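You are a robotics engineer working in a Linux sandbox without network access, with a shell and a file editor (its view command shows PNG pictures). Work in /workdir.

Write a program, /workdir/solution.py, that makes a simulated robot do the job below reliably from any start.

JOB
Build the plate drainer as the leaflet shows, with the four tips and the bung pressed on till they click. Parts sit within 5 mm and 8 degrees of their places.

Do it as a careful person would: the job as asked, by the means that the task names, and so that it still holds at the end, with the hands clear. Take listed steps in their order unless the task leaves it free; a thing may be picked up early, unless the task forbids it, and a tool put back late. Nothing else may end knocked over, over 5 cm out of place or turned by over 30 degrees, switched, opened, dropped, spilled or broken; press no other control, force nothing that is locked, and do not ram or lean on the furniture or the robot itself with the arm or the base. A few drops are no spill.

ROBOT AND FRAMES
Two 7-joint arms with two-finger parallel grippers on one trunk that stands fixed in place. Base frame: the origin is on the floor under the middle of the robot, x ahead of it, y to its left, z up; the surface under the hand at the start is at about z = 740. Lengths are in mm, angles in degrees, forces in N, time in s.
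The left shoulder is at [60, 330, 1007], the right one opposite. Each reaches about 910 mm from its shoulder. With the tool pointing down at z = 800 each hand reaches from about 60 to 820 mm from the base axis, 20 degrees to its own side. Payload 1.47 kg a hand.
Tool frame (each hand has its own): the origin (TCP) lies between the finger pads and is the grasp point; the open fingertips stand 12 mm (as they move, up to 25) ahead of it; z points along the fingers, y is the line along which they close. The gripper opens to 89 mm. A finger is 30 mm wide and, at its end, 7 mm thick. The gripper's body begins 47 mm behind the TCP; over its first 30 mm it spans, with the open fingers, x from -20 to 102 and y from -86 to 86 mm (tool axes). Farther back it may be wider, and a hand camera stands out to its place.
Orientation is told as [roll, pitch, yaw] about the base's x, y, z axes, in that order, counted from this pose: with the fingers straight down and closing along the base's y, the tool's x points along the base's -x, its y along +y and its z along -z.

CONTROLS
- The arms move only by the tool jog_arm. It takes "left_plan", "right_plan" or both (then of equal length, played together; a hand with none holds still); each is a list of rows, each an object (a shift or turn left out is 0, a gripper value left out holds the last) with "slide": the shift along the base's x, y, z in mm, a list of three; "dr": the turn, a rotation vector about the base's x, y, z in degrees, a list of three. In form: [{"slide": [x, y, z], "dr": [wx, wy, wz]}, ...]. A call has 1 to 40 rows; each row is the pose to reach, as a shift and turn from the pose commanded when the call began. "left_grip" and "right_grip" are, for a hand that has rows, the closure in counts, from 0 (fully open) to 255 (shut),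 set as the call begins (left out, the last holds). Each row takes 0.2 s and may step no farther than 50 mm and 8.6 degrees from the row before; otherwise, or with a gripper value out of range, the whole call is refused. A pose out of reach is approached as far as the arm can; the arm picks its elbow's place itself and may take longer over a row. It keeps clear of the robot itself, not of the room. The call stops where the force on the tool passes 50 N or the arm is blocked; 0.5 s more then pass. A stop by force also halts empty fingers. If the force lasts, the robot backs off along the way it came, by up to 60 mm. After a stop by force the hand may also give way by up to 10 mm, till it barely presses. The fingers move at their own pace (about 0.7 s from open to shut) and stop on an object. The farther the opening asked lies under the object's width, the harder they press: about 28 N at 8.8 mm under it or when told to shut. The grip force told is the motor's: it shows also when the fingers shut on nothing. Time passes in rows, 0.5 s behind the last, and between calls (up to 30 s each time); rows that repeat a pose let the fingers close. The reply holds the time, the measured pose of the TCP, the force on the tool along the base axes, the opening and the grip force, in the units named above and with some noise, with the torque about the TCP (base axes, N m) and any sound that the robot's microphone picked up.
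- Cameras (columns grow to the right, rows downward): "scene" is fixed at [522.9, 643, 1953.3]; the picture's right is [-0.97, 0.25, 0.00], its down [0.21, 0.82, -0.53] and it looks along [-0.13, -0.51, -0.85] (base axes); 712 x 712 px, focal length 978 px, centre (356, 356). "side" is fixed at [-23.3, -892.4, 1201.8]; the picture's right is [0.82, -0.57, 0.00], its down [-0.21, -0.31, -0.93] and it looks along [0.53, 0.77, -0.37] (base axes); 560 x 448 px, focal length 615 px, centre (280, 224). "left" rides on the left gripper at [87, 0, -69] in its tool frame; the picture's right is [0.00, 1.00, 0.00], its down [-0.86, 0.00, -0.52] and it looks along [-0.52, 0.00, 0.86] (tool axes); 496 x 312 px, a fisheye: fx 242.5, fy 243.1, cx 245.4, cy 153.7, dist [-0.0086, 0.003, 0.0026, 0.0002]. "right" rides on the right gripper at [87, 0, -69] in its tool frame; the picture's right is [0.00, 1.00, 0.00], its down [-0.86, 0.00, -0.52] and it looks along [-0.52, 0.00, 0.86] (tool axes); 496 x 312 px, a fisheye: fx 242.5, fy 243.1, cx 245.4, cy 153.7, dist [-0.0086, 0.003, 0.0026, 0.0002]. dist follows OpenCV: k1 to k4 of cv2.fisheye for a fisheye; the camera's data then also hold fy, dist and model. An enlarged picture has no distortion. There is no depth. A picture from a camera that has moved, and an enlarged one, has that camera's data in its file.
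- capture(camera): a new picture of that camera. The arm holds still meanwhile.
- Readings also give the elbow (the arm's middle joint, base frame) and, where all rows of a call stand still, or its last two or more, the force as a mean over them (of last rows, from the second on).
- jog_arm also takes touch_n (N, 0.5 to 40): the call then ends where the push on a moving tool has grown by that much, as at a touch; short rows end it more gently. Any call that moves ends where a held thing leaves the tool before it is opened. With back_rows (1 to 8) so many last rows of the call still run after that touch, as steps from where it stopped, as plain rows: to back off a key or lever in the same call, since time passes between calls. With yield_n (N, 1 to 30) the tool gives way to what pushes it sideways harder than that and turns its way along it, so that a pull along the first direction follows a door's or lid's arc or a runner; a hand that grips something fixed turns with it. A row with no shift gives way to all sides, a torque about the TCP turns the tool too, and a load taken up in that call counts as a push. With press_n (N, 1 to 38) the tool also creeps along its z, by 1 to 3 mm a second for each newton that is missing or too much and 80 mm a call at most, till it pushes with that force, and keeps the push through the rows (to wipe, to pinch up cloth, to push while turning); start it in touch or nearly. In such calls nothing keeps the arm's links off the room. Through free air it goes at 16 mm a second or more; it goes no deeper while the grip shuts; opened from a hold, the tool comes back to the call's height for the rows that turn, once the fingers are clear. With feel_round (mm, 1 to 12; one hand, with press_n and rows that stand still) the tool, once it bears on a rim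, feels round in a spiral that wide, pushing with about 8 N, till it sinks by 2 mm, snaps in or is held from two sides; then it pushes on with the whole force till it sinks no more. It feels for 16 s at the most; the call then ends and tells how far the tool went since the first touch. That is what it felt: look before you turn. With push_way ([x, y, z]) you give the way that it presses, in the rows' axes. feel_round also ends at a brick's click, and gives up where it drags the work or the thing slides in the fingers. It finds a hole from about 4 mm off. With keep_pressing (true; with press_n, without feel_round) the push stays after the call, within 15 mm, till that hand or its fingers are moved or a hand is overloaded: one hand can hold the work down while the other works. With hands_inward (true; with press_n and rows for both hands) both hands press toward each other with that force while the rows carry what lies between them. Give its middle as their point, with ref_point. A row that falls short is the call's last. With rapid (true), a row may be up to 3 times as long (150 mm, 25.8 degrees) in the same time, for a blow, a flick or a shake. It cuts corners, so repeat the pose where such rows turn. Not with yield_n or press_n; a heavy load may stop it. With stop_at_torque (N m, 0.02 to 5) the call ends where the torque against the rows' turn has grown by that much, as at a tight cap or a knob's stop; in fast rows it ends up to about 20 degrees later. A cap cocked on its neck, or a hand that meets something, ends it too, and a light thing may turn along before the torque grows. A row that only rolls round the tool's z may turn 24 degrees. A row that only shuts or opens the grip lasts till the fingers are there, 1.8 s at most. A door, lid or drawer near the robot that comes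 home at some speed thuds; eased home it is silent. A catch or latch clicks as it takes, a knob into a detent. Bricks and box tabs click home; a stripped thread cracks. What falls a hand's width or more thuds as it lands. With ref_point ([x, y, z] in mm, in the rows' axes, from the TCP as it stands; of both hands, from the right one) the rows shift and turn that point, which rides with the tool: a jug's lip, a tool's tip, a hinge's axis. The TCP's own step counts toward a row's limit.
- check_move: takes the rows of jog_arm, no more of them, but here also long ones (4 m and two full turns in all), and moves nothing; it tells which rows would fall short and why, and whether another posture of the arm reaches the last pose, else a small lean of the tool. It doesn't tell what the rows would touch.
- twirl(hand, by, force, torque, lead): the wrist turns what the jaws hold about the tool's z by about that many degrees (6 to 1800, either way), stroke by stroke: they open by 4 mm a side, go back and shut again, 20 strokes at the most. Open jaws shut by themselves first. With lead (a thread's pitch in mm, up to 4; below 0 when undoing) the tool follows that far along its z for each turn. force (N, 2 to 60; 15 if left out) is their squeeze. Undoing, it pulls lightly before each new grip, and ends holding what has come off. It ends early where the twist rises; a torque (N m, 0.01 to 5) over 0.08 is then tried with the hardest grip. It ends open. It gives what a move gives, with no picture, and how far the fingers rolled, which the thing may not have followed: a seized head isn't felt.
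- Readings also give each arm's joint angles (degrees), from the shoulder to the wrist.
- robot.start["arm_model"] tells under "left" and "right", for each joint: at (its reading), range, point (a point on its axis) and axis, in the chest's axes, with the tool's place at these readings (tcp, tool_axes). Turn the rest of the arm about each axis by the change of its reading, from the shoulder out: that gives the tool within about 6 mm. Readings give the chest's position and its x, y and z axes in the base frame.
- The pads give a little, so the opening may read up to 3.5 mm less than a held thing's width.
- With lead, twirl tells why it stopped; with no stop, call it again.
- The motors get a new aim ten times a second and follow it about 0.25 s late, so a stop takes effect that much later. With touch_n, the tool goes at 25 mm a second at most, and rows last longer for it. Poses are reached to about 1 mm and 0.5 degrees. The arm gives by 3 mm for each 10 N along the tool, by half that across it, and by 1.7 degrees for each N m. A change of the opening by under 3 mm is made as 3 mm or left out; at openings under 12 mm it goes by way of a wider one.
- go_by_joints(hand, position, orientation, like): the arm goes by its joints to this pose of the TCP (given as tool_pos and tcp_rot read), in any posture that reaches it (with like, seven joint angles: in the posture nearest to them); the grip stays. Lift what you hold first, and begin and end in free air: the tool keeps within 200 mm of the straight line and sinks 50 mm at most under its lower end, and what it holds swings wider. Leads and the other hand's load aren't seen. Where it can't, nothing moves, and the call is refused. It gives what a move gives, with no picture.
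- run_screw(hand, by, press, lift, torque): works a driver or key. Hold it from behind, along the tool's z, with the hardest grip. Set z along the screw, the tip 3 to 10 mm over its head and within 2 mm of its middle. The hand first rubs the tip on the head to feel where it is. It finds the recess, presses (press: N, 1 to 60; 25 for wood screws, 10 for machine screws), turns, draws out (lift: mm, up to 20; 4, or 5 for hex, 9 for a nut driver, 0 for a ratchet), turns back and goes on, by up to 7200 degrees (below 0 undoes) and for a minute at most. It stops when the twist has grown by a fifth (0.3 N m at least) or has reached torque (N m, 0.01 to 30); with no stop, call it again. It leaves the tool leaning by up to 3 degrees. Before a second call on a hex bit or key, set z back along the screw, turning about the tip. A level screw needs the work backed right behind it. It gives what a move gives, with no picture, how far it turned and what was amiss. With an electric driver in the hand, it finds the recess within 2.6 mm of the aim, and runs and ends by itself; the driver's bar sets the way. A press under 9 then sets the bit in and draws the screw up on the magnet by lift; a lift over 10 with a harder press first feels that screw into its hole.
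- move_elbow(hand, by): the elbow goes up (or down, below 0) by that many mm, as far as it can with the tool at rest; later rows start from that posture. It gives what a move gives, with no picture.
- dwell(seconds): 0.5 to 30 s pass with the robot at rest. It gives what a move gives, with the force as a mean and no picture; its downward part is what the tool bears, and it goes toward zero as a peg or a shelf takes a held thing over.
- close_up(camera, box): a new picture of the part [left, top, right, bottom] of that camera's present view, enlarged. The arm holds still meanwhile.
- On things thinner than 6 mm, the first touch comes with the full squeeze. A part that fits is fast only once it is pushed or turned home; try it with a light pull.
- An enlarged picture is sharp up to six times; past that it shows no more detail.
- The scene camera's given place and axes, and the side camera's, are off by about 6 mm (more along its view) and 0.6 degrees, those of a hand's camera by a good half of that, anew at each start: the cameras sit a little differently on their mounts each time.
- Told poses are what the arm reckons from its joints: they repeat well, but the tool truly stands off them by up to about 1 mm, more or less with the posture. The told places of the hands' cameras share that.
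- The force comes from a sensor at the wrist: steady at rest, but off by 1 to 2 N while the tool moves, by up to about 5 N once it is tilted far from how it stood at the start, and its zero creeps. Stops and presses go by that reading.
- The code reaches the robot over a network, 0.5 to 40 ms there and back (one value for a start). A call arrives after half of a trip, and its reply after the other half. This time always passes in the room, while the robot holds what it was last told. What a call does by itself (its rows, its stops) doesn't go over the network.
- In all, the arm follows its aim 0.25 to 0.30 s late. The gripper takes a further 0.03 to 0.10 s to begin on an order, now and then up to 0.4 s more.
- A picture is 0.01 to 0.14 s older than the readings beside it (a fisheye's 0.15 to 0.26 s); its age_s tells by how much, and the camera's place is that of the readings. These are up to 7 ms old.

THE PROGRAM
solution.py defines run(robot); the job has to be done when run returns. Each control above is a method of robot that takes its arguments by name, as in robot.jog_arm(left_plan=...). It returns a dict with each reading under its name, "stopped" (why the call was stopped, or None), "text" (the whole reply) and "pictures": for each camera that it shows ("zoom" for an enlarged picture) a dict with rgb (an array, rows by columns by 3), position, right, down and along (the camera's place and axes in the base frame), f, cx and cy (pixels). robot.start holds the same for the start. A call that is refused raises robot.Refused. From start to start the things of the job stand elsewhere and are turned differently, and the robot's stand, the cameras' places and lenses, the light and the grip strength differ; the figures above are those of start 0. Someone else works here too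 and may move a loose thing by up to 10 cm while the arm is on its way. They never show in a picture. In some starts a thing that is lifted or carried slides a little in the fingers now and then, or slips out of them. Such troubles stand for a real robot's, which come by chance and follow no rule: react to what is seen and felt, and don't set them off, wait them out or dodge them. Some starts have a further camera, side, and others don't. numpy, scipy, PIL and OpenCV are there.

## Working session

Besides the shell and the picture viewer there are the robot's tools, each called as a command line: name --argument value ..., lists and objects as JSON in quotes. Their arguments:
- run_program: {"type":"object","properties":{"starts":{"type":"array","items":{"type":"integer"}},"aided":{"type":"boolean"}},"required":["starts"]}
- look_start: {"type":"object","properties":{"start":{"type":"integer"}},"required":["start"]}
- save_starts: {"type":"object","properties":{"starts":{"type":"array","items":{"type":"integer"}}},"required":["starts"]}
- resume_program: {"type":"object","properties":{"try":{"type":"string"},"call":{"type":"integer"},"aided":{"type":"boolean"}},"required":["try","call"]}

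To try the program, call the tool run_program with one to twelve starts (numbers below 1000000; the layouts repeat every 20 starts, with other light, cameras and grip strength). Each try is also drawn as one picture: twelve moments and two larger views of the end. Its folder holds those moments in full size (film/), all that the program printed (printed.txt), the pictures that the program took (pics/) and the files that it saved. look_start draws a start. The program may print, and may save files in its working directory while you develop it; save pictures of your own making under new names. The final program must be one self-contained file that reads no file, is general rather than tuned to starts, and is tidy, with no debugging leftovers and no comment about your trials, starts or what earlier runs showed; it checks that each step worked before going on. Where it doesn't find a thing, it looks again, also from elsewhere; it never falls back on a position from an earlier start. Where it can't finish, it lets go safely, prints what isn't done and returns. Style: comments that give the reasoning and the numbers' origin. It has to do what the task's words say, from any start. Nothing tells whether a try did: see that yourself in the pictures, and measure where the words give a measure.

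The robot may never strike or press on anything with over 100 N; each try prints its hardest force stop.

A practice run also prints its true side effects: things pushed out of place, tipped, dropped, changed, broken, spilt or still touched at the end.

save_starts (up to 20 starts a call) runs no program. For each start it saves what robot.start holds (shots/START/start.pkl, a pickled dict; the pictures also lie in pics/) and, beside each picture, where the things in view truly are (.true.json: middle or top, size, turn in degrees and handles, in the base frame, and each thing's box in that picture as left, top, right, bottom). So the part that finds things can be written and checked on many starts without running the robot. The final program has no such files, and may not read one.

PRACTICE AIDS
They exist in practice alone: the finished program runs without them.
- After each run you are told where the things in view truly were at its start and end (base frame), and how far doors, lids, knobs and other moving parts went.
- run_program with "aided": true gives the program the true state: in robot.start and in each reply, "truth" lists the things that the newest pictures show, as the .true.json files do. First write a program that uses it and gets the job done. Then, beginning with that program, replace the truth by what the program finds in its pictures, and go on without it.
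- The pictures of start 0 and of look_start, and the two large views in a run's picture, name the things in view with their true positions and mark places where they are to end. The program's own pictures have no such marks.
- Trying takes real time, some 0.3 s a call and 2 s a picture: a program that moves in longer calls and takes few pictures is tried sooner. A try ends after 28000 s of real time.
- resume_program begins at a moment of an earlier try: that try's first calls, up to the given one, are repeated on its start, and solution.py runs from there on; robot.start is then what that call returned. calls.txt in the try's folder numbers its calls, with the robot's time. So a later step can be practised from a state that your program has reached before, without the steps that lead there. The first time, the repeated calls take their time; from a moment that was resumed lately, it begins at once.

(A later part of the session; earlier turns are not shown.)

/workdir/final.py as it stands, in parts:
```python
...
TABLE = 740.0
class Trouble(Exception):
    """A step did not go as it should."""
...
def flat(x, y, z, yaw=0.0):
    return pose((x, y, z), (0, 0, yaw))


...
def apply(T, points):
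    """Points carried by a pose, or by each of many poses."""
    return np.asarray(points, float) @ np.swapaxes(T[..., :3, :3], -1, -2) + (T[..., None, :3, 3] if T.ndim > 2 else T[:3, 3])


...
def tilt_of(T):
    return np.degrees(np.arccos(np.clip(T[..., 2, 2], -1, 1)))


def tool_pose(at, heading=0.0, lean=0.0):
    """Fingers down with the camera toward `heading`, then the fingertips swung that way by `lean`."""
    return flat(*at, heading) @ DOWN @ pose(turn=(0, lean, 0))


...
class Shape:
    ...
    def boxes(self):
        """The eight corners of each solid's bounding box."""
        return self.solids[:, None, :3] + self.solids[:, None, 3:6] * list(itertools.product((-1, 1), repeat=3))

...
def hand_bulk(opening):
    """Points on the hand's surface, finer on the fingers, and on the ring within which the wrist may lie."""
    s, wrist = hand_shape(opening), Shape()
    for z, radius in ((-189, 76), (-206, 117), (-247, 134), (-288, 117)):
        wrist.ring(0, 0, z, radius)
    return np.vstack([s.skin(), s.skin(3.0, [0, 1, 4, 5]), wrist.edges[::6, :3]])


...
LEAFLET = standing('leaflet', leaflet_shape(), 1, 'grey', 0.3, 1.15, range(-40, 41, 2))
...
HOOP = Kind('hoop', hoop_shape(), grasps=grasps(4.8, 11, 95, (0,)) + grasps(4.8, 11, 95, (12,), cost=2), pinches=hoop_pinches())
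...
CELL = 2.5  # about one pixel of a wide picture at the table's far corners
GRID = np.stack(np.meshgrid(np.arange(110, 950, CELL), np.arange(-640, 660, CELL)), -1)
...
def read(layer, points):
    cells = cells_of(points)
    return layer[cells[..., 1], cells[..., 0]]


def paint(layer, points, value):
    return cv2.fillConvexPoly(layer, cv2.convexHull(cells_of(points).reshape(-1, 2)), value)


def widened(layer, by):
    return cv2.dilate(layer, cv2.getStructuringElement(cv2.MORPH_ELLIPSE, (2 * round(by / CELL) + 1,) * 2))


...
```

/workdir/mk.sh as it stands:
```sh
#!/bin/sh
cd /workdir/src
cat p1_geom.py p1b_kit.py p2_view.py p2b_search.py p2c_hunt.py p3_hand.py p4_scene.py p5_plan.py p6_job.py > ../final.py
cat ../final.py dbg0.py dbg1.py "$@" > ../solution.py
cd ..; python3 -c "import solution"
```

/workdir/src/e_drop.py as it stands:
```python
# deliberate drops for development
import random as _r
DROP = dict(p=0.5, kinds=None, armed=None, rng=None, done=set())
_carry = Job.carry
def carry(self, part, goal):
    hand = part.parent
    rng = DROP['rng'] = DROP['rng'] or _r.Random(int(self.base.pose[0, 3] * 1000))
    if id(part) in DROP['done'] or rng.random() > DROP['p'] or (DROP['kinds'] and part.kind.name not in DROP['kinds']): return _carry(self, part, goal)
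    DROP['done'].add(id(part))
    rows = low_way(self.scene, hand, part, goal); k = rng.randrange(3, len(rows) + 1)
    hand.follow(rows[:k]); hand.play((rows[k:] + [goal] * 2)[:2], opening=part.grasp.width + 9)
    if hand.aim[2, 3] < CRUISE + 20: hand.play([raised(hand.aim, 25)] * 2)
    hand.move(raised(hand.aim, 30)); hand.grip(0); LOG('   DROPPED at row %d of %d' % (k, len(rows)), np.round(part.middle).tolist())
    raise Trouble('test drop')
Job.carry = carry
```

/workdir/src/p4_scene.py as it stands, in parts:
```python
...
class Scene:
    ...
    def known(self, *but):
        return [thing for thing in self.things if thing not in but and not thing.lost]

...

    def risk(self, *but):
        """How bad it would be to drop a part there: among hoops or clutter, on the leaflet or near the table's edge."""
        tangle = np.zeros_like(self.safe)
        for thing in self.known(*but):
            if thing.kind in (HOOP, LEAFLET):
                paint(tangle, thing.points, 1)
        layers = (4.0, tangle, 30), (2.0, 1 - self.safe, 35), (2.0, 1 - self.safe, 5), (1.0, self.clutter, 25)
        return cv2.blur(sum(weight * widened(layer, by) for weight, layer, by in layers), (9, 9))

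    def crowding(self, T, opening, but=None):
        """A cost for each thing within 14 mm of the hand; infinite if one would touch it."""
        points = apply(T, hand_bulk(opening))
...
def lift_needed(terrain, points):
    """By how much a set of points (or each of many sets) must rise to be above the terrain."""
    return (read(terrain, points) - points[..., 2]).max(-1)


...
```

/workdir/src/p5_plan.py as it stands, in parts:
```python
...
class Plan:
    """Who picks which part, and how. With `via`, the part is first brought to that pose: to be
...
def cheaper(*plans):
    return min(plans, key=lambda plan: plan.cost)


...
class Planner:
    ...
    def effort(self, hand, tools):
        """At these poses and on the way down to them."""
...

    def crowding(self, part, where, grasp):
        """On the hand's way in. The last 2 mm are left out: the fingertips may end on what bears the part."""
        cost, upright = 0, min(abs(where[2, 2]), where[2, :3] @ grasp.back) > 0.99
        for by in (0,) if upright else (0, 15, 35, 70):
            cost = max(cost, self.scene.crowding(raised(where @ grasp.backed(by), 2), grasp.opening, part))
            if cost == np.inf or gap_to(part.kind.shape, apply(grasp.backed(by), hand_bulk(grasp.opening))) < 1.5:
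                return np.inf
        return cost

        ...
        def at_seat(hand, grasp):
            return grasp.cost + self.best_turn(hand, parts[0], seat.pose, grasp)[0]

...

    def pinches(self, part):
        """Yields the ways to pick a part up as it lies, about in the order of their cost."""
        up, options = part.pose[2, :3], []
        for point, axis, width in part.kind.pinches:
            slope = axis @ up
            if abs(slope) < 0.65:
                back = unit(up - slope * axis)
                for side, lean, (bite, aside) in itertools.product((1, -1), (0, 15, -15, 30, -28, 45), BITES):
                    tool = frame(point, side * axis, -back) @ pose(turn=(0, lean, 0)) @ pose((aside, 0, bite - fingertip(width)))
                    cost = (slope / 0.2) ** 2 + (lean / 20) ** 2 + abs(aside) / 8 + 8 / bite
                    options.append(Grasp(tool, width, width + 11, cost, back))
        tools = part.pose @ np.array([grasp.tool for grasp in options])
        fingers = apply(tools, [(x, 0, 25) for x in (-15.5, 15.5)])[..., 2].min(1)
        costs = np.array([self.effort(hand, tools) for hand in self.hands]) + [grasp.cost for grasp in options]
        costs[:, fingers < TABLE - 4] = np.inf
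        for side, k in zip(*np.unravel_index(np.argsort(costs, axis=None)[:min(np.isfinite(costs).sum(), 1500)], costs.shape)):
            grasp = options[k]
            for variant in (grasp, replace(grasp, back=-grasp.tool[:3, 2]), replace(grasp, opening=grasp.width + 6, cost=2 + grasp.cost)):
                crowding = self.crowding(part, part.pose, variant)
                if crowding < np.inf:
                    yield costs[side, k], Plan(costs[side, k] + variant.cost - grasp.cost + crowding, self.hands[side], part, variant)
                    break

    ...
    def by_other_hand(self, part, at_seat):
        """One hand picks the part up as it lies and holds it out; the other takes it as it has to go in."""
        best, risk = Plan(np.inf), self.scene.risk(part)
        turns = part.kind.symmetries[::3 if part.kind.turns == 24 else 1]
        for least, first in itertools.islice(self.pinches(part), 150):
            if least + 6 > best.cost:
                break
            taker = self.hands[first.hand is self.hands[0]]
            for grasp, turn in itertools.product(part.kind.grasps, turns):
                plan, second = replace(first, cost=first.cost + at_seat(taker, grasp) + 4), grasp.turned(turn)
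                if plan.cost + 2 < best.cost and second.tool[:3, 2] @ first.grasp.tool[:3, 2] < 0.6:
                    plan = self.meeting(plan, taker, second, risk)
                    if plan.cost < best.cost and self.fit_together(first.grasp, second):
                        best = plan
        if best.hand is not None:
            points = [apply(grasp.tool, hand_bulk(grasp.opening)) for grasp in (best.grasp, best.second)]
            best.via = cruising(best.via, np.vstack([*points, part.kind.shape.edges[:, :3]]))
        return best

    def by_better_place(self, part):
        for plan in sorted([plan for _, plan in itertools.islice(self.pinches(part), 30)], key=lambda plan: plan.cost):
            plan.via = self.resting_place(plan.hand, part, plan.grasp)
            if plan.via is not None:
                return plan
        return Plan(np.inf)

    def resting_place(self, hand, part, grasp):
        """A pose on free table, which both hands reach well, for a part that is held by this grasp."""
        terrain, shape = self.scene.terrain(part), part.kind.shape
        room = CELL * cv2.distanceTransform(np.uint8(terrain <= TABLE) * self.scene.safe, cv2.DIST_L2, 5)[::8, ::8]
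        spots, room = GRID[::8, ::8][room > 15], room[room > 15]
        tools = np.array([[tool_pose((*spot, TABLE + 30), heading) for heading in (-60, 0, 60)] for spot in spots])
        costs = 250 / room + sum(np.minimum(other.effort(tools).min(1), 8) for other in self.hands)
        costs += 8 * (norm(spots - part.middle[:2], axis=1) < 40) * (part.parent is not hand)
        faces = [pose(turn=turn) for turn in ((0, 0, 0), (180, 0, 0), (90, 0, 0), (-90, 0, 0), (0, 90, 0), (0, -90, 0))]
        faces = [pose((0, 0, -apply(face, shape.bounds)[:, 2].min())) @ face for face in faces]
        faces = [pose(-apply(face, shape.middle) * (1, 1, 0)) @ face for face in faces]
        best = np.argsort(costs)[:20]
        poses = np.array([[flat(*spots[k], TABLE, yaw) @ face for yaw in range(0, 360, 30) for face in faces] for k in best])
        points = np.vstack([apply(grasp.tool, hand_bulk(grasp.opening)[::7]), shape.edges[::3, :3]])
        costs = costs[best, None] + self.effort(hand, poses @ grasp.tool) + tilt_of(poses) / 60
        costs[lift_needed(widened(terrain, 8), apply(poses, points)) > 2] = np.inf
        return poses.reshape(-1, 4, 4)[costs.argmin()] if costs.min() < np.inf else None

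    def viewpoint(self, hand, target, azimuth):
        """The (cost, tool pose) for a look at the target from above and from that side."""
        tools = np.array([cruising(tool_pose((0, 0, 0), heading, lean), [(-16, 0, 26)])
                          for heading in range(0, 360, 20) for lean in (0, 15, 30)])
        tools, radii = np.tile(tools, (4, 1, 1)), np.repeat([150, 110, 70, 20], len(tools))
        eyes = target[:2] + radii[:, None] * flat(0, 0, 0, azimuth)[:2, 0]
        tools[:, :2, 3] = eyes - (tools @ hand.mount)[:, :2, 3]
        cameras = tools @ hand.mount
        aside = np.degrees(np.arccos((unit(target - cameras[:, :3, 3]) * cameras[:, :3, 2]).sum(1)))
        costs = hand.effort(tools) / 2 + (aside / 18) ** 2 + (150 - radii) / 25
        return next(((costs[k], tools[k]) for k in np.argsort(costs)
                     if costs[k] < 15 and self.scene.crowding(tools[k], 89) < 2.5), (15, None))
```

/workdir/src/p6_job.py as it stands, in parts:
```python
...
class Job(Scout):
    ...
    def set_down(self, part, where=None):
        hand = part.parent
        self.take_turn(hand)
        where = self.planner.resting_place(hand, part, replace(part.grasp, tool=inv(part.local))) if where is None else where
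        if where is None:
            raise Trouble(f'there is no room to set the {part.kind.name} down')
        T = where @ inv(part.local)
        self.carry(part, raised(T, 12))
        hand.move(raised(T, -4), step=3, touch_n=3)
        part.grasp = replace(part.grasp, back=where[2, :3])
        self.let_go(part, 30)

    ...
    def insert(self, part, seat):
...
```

View /workdir/tmp/a.png

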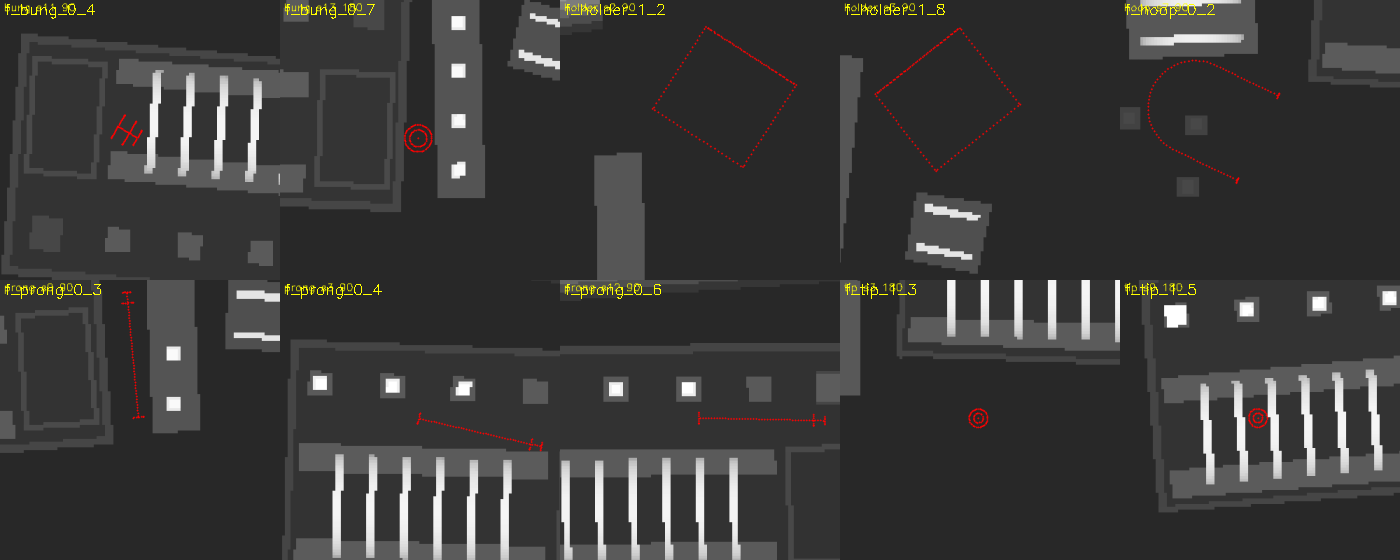

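```bash
cd /workdir && python3 - <<'E'
def edit(p, *pairs):
    s=open(p).read()
    for a,b in pairs:
        assert s.count(a)==1,(a,s.count(a)); s=s.replace(a,b)
    open(p,'w').write(s)
open('dev/ed.py','w').write('''def edit(p, *pairs):
    p='/workdir/src/'+p; s=open(p).read()
    for a,b in pairs:
        assert s.count(a)==1,(a,s.count(a)); s=s.replace(a,b)
    open(p,'w').write(s)
def between(p, start, end, new):
    p='/workdir/src/'+p; s=open(p).read(); i=s.index(start); j=s.index(end,i) if end else len(s)
    open(p,'w').write(s[:i]+new+s[j:])
''')
import sys; sys.path.insert(0,'dev')
from ed import *
between('p4_scene.py','    def risk(','    def crowding(','''    def risk(self, *but):
        """How bad it would be to drop a part there: by walls and tall things, among hoops, or off the table."""
        terrain, tangle = self.terrain(*but), np.zeros_like(self.safe)
        for thing in self.known(*but):
            if thing.kind in (HOOP, LEAFLET):
                paint(tangle, thing.points, 1)
        layers = [(4.0, tangle, 20), (2.0, terrain > TABLE + 70, 50), (0.7, terrain > TABLE + 12, 15),
                  (1.5, 1 - self.safe, 35), (2.0, 1 - self.safe, 5)]
        return cv2.blur(sum(weight * widened(np.uint8(layer), by) for weight, layer, by in layers), (9, 9))

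''')
edit('p5_plan.py',("def pinches(self, part):","def pinches(self, part, hands):"),
("[self.effort(hand, tools) for hand in self.hands]","[self.effort(hand, tools) for hand in hands]"),
("crowding, self.hands[side], part, variant)","crowding, hands[side], part, variant)"),
("""        for least, first in itertools.islice(self.pinches(part), 150):
            if least + 6 > best.cost:
                break
            taker = self.hands[first.hand is self.hands[0]]
""","""        takers = {giver: taker for giver, taker in (self.hands, self.hands[::-1])
                  if min(at_seat(taker, grasp) for grasp in part.kind.grasps) < np.inf}
        for least, first in itertools.islice(self.pinches(part, list(takers)), 150 * bool(takers)):
            if least + 8 > best.cost:
                break
            taker = takers[first.hand]
"""))
between('p5_plan.py','    def by_better_place(','    def viewpoint(','''    def by_better_place(self, part):
        best, spots = Plan(np.inf), self.free_spots(part)
        for least, plan in itertools.islice(self.pinches(part, self.hands), 100):
            if least + 8 > best.cost:
                break
            cost, where = self.resting_place(plan.hand, part, plan.grasp, spots)
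            best = cheaper(best, replace(plan, cost=plan.cost + cost, via=where))
        return best

    def free_spots(self, part):
        """The terrain, and the places on it (with their costs) that have most room and that both hands reach well."""
        terrain = self.scene.terrain(part)
        room = CELL * cv2.distanceTransform(np.uint8(terrain <= TABLE) * self.scene.safe, cv2.DIST_L2, 5)[::8, ::8]
        places, room = GRID[::8, ::8][room > 12], room[room > 12]
        tools = np.array([[tool_pose((*place, TABLE + 30), heading) for heading in (-60, 0, 60)] for place in places])
        costs = 250 / room + read(self.scene.risk(part), places) + sum(np.minimum(hand.effort(tools).min(1), 8) for hand in self.hands)
        best = np.argsort(costs)[:16]
        return widened(terrain, 8), places[best], costs[best] - costs.min()

    def resting_place(self, hand, part, grasp, spots):
        """The (cost, pose) at which to let go of a part so that it stands up, or at least lies on its side."""
        terrain, places, costs = spots
        shape = part.kind.shape
        poses = np.array([tool_pose((0, 0, 0), heading, lean) for heading in range(0, 360, 30)
                          for lean in (-28, -15, 0, 15, 30, 45, 55)]) @ inv(grasp.tool)
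        own, points = shape.boxes.reshape(-1, 3), apply(grasp.tool, hand_bulk(grasp.opening)[::5])
        drop = np.maximum(apply(poses, own)[..., 2].min(1) - apply(poses, points)[..., 2].min(1), 0)
        poses[:, :2, 3] -= apply(poses, [shape.middle])[:, 0, :2]
        poses[:, 2, 3] += drop - apply(poses, own)[..., 2].min(1)
        poses = np.array([flat(*place, TABLE) @ poses for place in places])
        tilt = tilt_of(poses)
        outcome = np.interp(tilt, (0, 15, 40, 90, 110, 135), (0, 1, 8, 6, 7, 20)) if part.kind.look else abs(tilt - 90) / 10
        costs = costs[:, None] + self.effort(hand, poses @ grasp.tool) + outcome + drop / 3
        costs[lift_needed(terrain, apply(poses, np.vstack([points, shape.edges[::3, :3]]))) > 2] = np.inf
        return costs.min(), poses.reshape(-1, 4, 4)[costs.argmin()]

''')
edit('p6_job.py',("""        where = self.planner.resting_place(hand, part, replace(part.grasp, tool=inv(part.local))) if where is None else where
        if where is None:
            raise Trouble(f'there is no room to set the {part.kind.name} down')
""","""        if where is None:
            held = replace(part.grasp, tool=inv(part.local))
            cost, where = self.planner.resting_place(hand, part, held, self.planner.free_spots(part))
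            if cost == np.inf:
                raise Trouble(f'there is no room to set the {part.kind.name} down')
"""))
E
rm -f tmp/f_*; (timeout 550 python3 tmp/v4.py 0 10 bung prong > tmp/o0 2>&1 & timeout 550 python3 tmp/v4.py 1 10 tip > tmp/o1 2>&1; wait); cat tmp/o0 tmp/o1; python3 tmp/u7.py 1 | head -1; ./mk.sh e_drop.py
```

```text
bung s12/90:l21H44/44(19) 2s | s10/180:l15H78/78(19) 5s | s7/90:l15H52/52(14) 3s | s13/180:l15H77/77(18) 5s | s11/90:**no hand can get at the bu[498. -36. 759.] 10s | s13/180:r30H73/73(21) 6s | s12/90:l0H44/44(8) 1s | s13/180:**no hand can get at the bu[ 509. -167.  761.] 7s | s2/90:l15H44/44(13) 2s | s12/180:l45H67/67(22) 2s
prong s13/90:l0H32/32(17) 1s | s7/90:l0H44/44(8) 1s | s0/90:l0H44/44(8) 1s | s0/90:**no hand can get at the pr[ 375. -289.  745.] 1s | s3/90:**no hand can get at the pr[563. -33. 752.] 9s | s3/90:r0H50/50(14) 2s | s12/90:r0S(10)>**no hand can get at the pr[634. -43. 752.] 7s | s11/90:l0H44/44(9) 1s | s11/90:l15H52/52(11) 1s | s2/90:l0H44/44(8) 1s
tip s7/90:l0H44/44(19) 6s | s0/180:l0H84/84(25) 7s | s7/90:r0H45/45(13) 6s | s3/180:r15S(10)>r20H46/46(11) 20s | s13/90:r0H45/45(12) 6s | s0/180:**no hand can get at the ti[411. -33. 766.] 14s | s10/90:l0H44/44(14) 8s | s7/180:l0H79/79(21) 8s | s0/90:l15S(18)>l0H44/44(15) 10s | s2/180:r15H77/77(22) 10s
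1 raL0(1) raR0(3) hoL0(3) hoL0(5) hoL0(5) hoL0(5) hoL0(6) hoR0(6) buR15(15) prL0(2) prL0(2) prR0(2) prR0(1) tiL0(1) tiR0(1) tiR24(5) tiR24(5) hoR0(1) diR0(3) diR0(3) 2s
```

run_program --starts '[4,1]'

```text
start 4: the program ran to its end; ended at 394 s after 246 calls; force stops 0; side effects: none; picture: runs/017_start4/film.png
truly, at the start (base frame, mm): drip base middle [468.0, 17.0, 754.0], turned -87.0 degrees; hoop rail middle [273.0, 136.0, 751.0], turned -88.0 degrees; hoop rail middle [264.0, -120.0, 751.0], turned -100.0 degrees; plate hoop middle [389.0, 289.0, 798.0], turned -3.0 degrees; plate hoop middle [423.0, 287.0, 798.0], turned -3.0 degrees; plate hoop middle [457.0, 285.0, 798.0], turned -3.0 degrees; plate hoop middle [491.0, 284.0, 798.0], turned -3.0 degrees; plate hoop middle [525.0, 282.0, 798.0], turned -3.0 degrees; plate hoop middle [559.0, 280.0, 798.0], turned -3.0 degrees; glass prong middle [406.0, -213.0, 801.0], turned -88.0 degrees; glass prong middle [450.0, -211.0, 801.0], turned -88.0 degrees; glass prong middle [494.0, -209.0, 801.0], turned -88.0 degrees; glass prong middle [538.0, -207.0, 801.0], turned -88.0 degrees; cutlery holder middle [681.0, -219.0, 784.0], turned 106.0 degrees; cutlery divider middle [361.0, -315.0, 795.0], turned -83.0 degrees; cutlery divider middle [397.0, -311.0, 795.0], turned -83.0 degrees
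truly, at the end (base frame, mm): drip base middle [465.0, 17.0, 754.0], turned -88.0 degrees; hoop rail middle [382.0, 52.0, 758.0], turned -88.0 degrees; hoop rail middle [465.0, 55.0, 758.0], turned -88.0 degrees; plate hoop middle [389.0, 289.0, 798.0], turned -3.0 degrees; plate hoop middle [423.0, 287.0, 798.0], turned -3.0 degrees; plate hoop middle [457.0, 286.0, 798.0], turned -3.0 degrees; plate hoop middle [491.0, 284.0, 798.0], turned -3.0 degrees; plate hoop middle [291.0, -4.0, 742.0], turned 112.0 degrees; plate hoop middle [426.0, -22.0, 801.0], turned 92.0 degrees; glass prong middle [406.0, -213.0, 801.0], turned -88.0 degrees; glass prong middle [450.0, -211.0, 801.0], turned -88.0 degrees; glass prong middle [494.0, -209.0, 801.0], turned -88.0 degrees; glass prong middle [538.0, -207.0, 801.0], turned -88.0 degrees; cutlery holder middle [681.0, -219.0, 784.0], turned 106.0 degrees; cutlery divider middle [361.0, -315.0, 795.0], turned -83.0 degrees; cutlery divider middle [397.0, -311.0, 795.0], turned -83.0 degrees
Trying again: test drop.
Trying again: test drop.
Trying again: test drop.
Trying again: the hoop is not in the fingers as it was.
Trying again: no hand can get at the hoop.
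Trying again: no hand can get at the hoop.
Trying again: no hand can get at the hoop.
Not finished: no hand can get at the hoop.

start 1: the program ran to its end; ended at 199 s after 123 calls; force stops 0; side effects: none; picture: runs/017_start1/film.png
truly, at the start (base frame, mm): drip base middle [437.0, 37.0, 754.0], turned -91.0 degrees; hoop rail middle [285.0, 153.0, 751.0], turned -91.0 degrees; hoop rail middle [273.0, -89.0, 751.0], turned -92.0 degrees; plate hoop middle [358.0, 275.0, 798.0], turned 3.0 degrees; plate hoop middle [392.0, 277.0, 798.0], turned 3.0 degrees; plate hoop middle [426.0, 278.0, 798.0], turned 3.0 degrees; plate hoop middle [460.0, 280.0, 798.0], turned 3.0 degrees; plate hoop middle [494.0, 282.0, 798.0], turned 3.0 degrees; plate hoop middle [528.0, 283.0, 798.0], turned 3.0 degrees; glass prong middle [362.0, -176.0, 801.0], turned -92.0 degrees; glass prong middle [406.0, -177.0, 801.0], turned -92.0 degrees; glass prong middle [450.0, -179.0, 801.0], turned -92.0 degrees; glass prong middle [494.0, -181.0, 801.0], turned -92.0 degrees; cutlery holder middle [620.0, -354.0, 784.0], turned 6.0 degrees; cutlery divider middle [492.0, -268.0, 795.0], turned -104.0 degrees; cutlery divider middle [527.0, -277.0, 795.0], turned -104.0 degrees
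truly, at the end (base frame, mm): drip base middle [437.0, 37.0, 754.0], turned -91.0 degrees; hoop rail middle [356.0, 76.0, 758.0], turned -91.0 degrees; hoop rail middle [440.0, 75.0, 758.0], turned -91.0 degrees; plate hoop middle [358.0, 275.0, 798.0], turned 3.0 degrees; plate hoop middle [392.0, 277.0, 798.0], turned 3.0 degrees; plate hoop middle [426.0, 278.0, 798.0], turned 3.0 degrees; plate hoop middle [460.0, 280.0, 798.0], turned 3.0 degrees; plate hoop middle [494.0, 282.0, 798.0], turned 3.0 degrees; plate hoop middle [606.0, 248.0, 742.0], turned 32.0 degrees; glass prong middle [362.0, -176.0, 801.0], turned -92.0 degrees; glass prong middle [406.0, -177.0, 801.0], turned -92.0 degrees; glass prong middle [450.0, -179.0, 801.0], turned -92.0 degrees; glass prong middle [494.0, -181.0, 801.0], turned -92.0 degrees; cutlery holder middle [620.0, -354.0, 784.0], turned 6.0 degrees; cutlery divider middle [492.0, -268.0, 795.0], turned -104.0 degrees; cutlery divider middle [527.0, -277.0, 795.0], turned -104.0 degrees
Trying again: test drop.
Trying again: no hand can get at the hoop.
Trying again: no hand can get at the hoop.
Trying again: no hand can get at the hoop.
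Trying again: no hand can get at the hoop.
Not finished: no hand can get at the hoop.
```

```bash
cd /workdir; wc -l src/*.py; ls runs | tail -5; grep -E "==|FOUND|guesses|fallen|plan|TROUBLE|DROPPED" runs/017_start1/log.txt | cut -c1-220 | tail -50
```

```text
    24 src/dbg0.py
    68 src/dbg1.py
    15 src/e_drop.py
    17 src/e_lean.py
    25 src/e_meet.py
    15 src/e_press.py
    38 src/e_survey.py
   348 src/p1_geom.py
   123 src/p1b_kit.py
   195 src/p2_view.py
   133 src/p2b_search.py
   106 src/p2c_hunt.py
   142 src/p3_hand.py
   174 src/p4_scene.py
   208 src/p5_plan.py
   490 src/p6_job.py
  2121 total
015_start0
016_start1
016_start4
017_start1
017_start4
== survey  t=0
== calibrate  t=20
== calibrate  t=43
== plan rail t=77
   plan left cost 1.1 lean 0 at [274.0, -88.0, 740.0] w 22 world lean 0  0.0s
== pick rail t=77
== insert rail t=109
== plan rail t=124
   plan right cost 3.2 lean 0 at [287.0, 153.0, 740.0] w 22 world lean 0  0.0s
== pick rail t=124
== insert rail t=139
== plan hoop t=152
   plan left cost 3.3 lean 0 at [529.0, 283.0, 744.0] w 4.8 world lean 0  0.0s
== pick hoop t=152
== insert hoop t=164
   DROPPED at row 9 of 29 [600.0, 205.0, 863.0]
!! TROUBLE in insert test drop
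== locate hoop t=171
   guesses [('0.64', [604, 249, 742]), ('0.46', [584, 249, 744]), ('0.42', [573, 251, 742]), ('0.42', [594, 251, 747]), ('0.39', [605, 262, 772]), ('0.39', [603, 248, 752])]
     fallen hoop [36, 37, 38, 39] sup 0.80 n 713 [604.8, 248.8, 741.8] tilt 90
     fallen hoop [36, 37, 38, 39] sup 0.58 n 543 [579.0, 250.9, 742.1] tilt 89
     fallen hoop [36, 37, 38, 39] sup 0.63 n 514 [570.4, 251.6, 742.1] tilt 89
     fallen hoop [36, 37, 38, 39] sup 0.80 n 713 [604.7, 248.8, 741.9] tilt 90
     fallen hoop [36, 37, 38, 39] sup 0.37 n 643 [603.7, 263.9, 772.7] tilt 96
     fallen hoop [36, 37, 38, 39] sup 0.57 n 717 [604.9, 249.0, 745.8] tilt 96
     fallen hoop [40, 41, 42] sup 0.63 n 517 [605.3, 247.9, 740.7] tilt 90
   FOUND hoop [605.0, 248.0, 741.0] tilt 90 fallen
== plan hoop t=193
!! TROUBLE in plan no hand can get at the hoop
== plan hoop t=193
!! TROUBLE in plan no hand can get at the hoop
== plan hoop t=193
!! TROUBLE in plan no hand can get at the hoop
== plan hoop t=193
!! TROUBLE in plan no hand can get at the hoop
```

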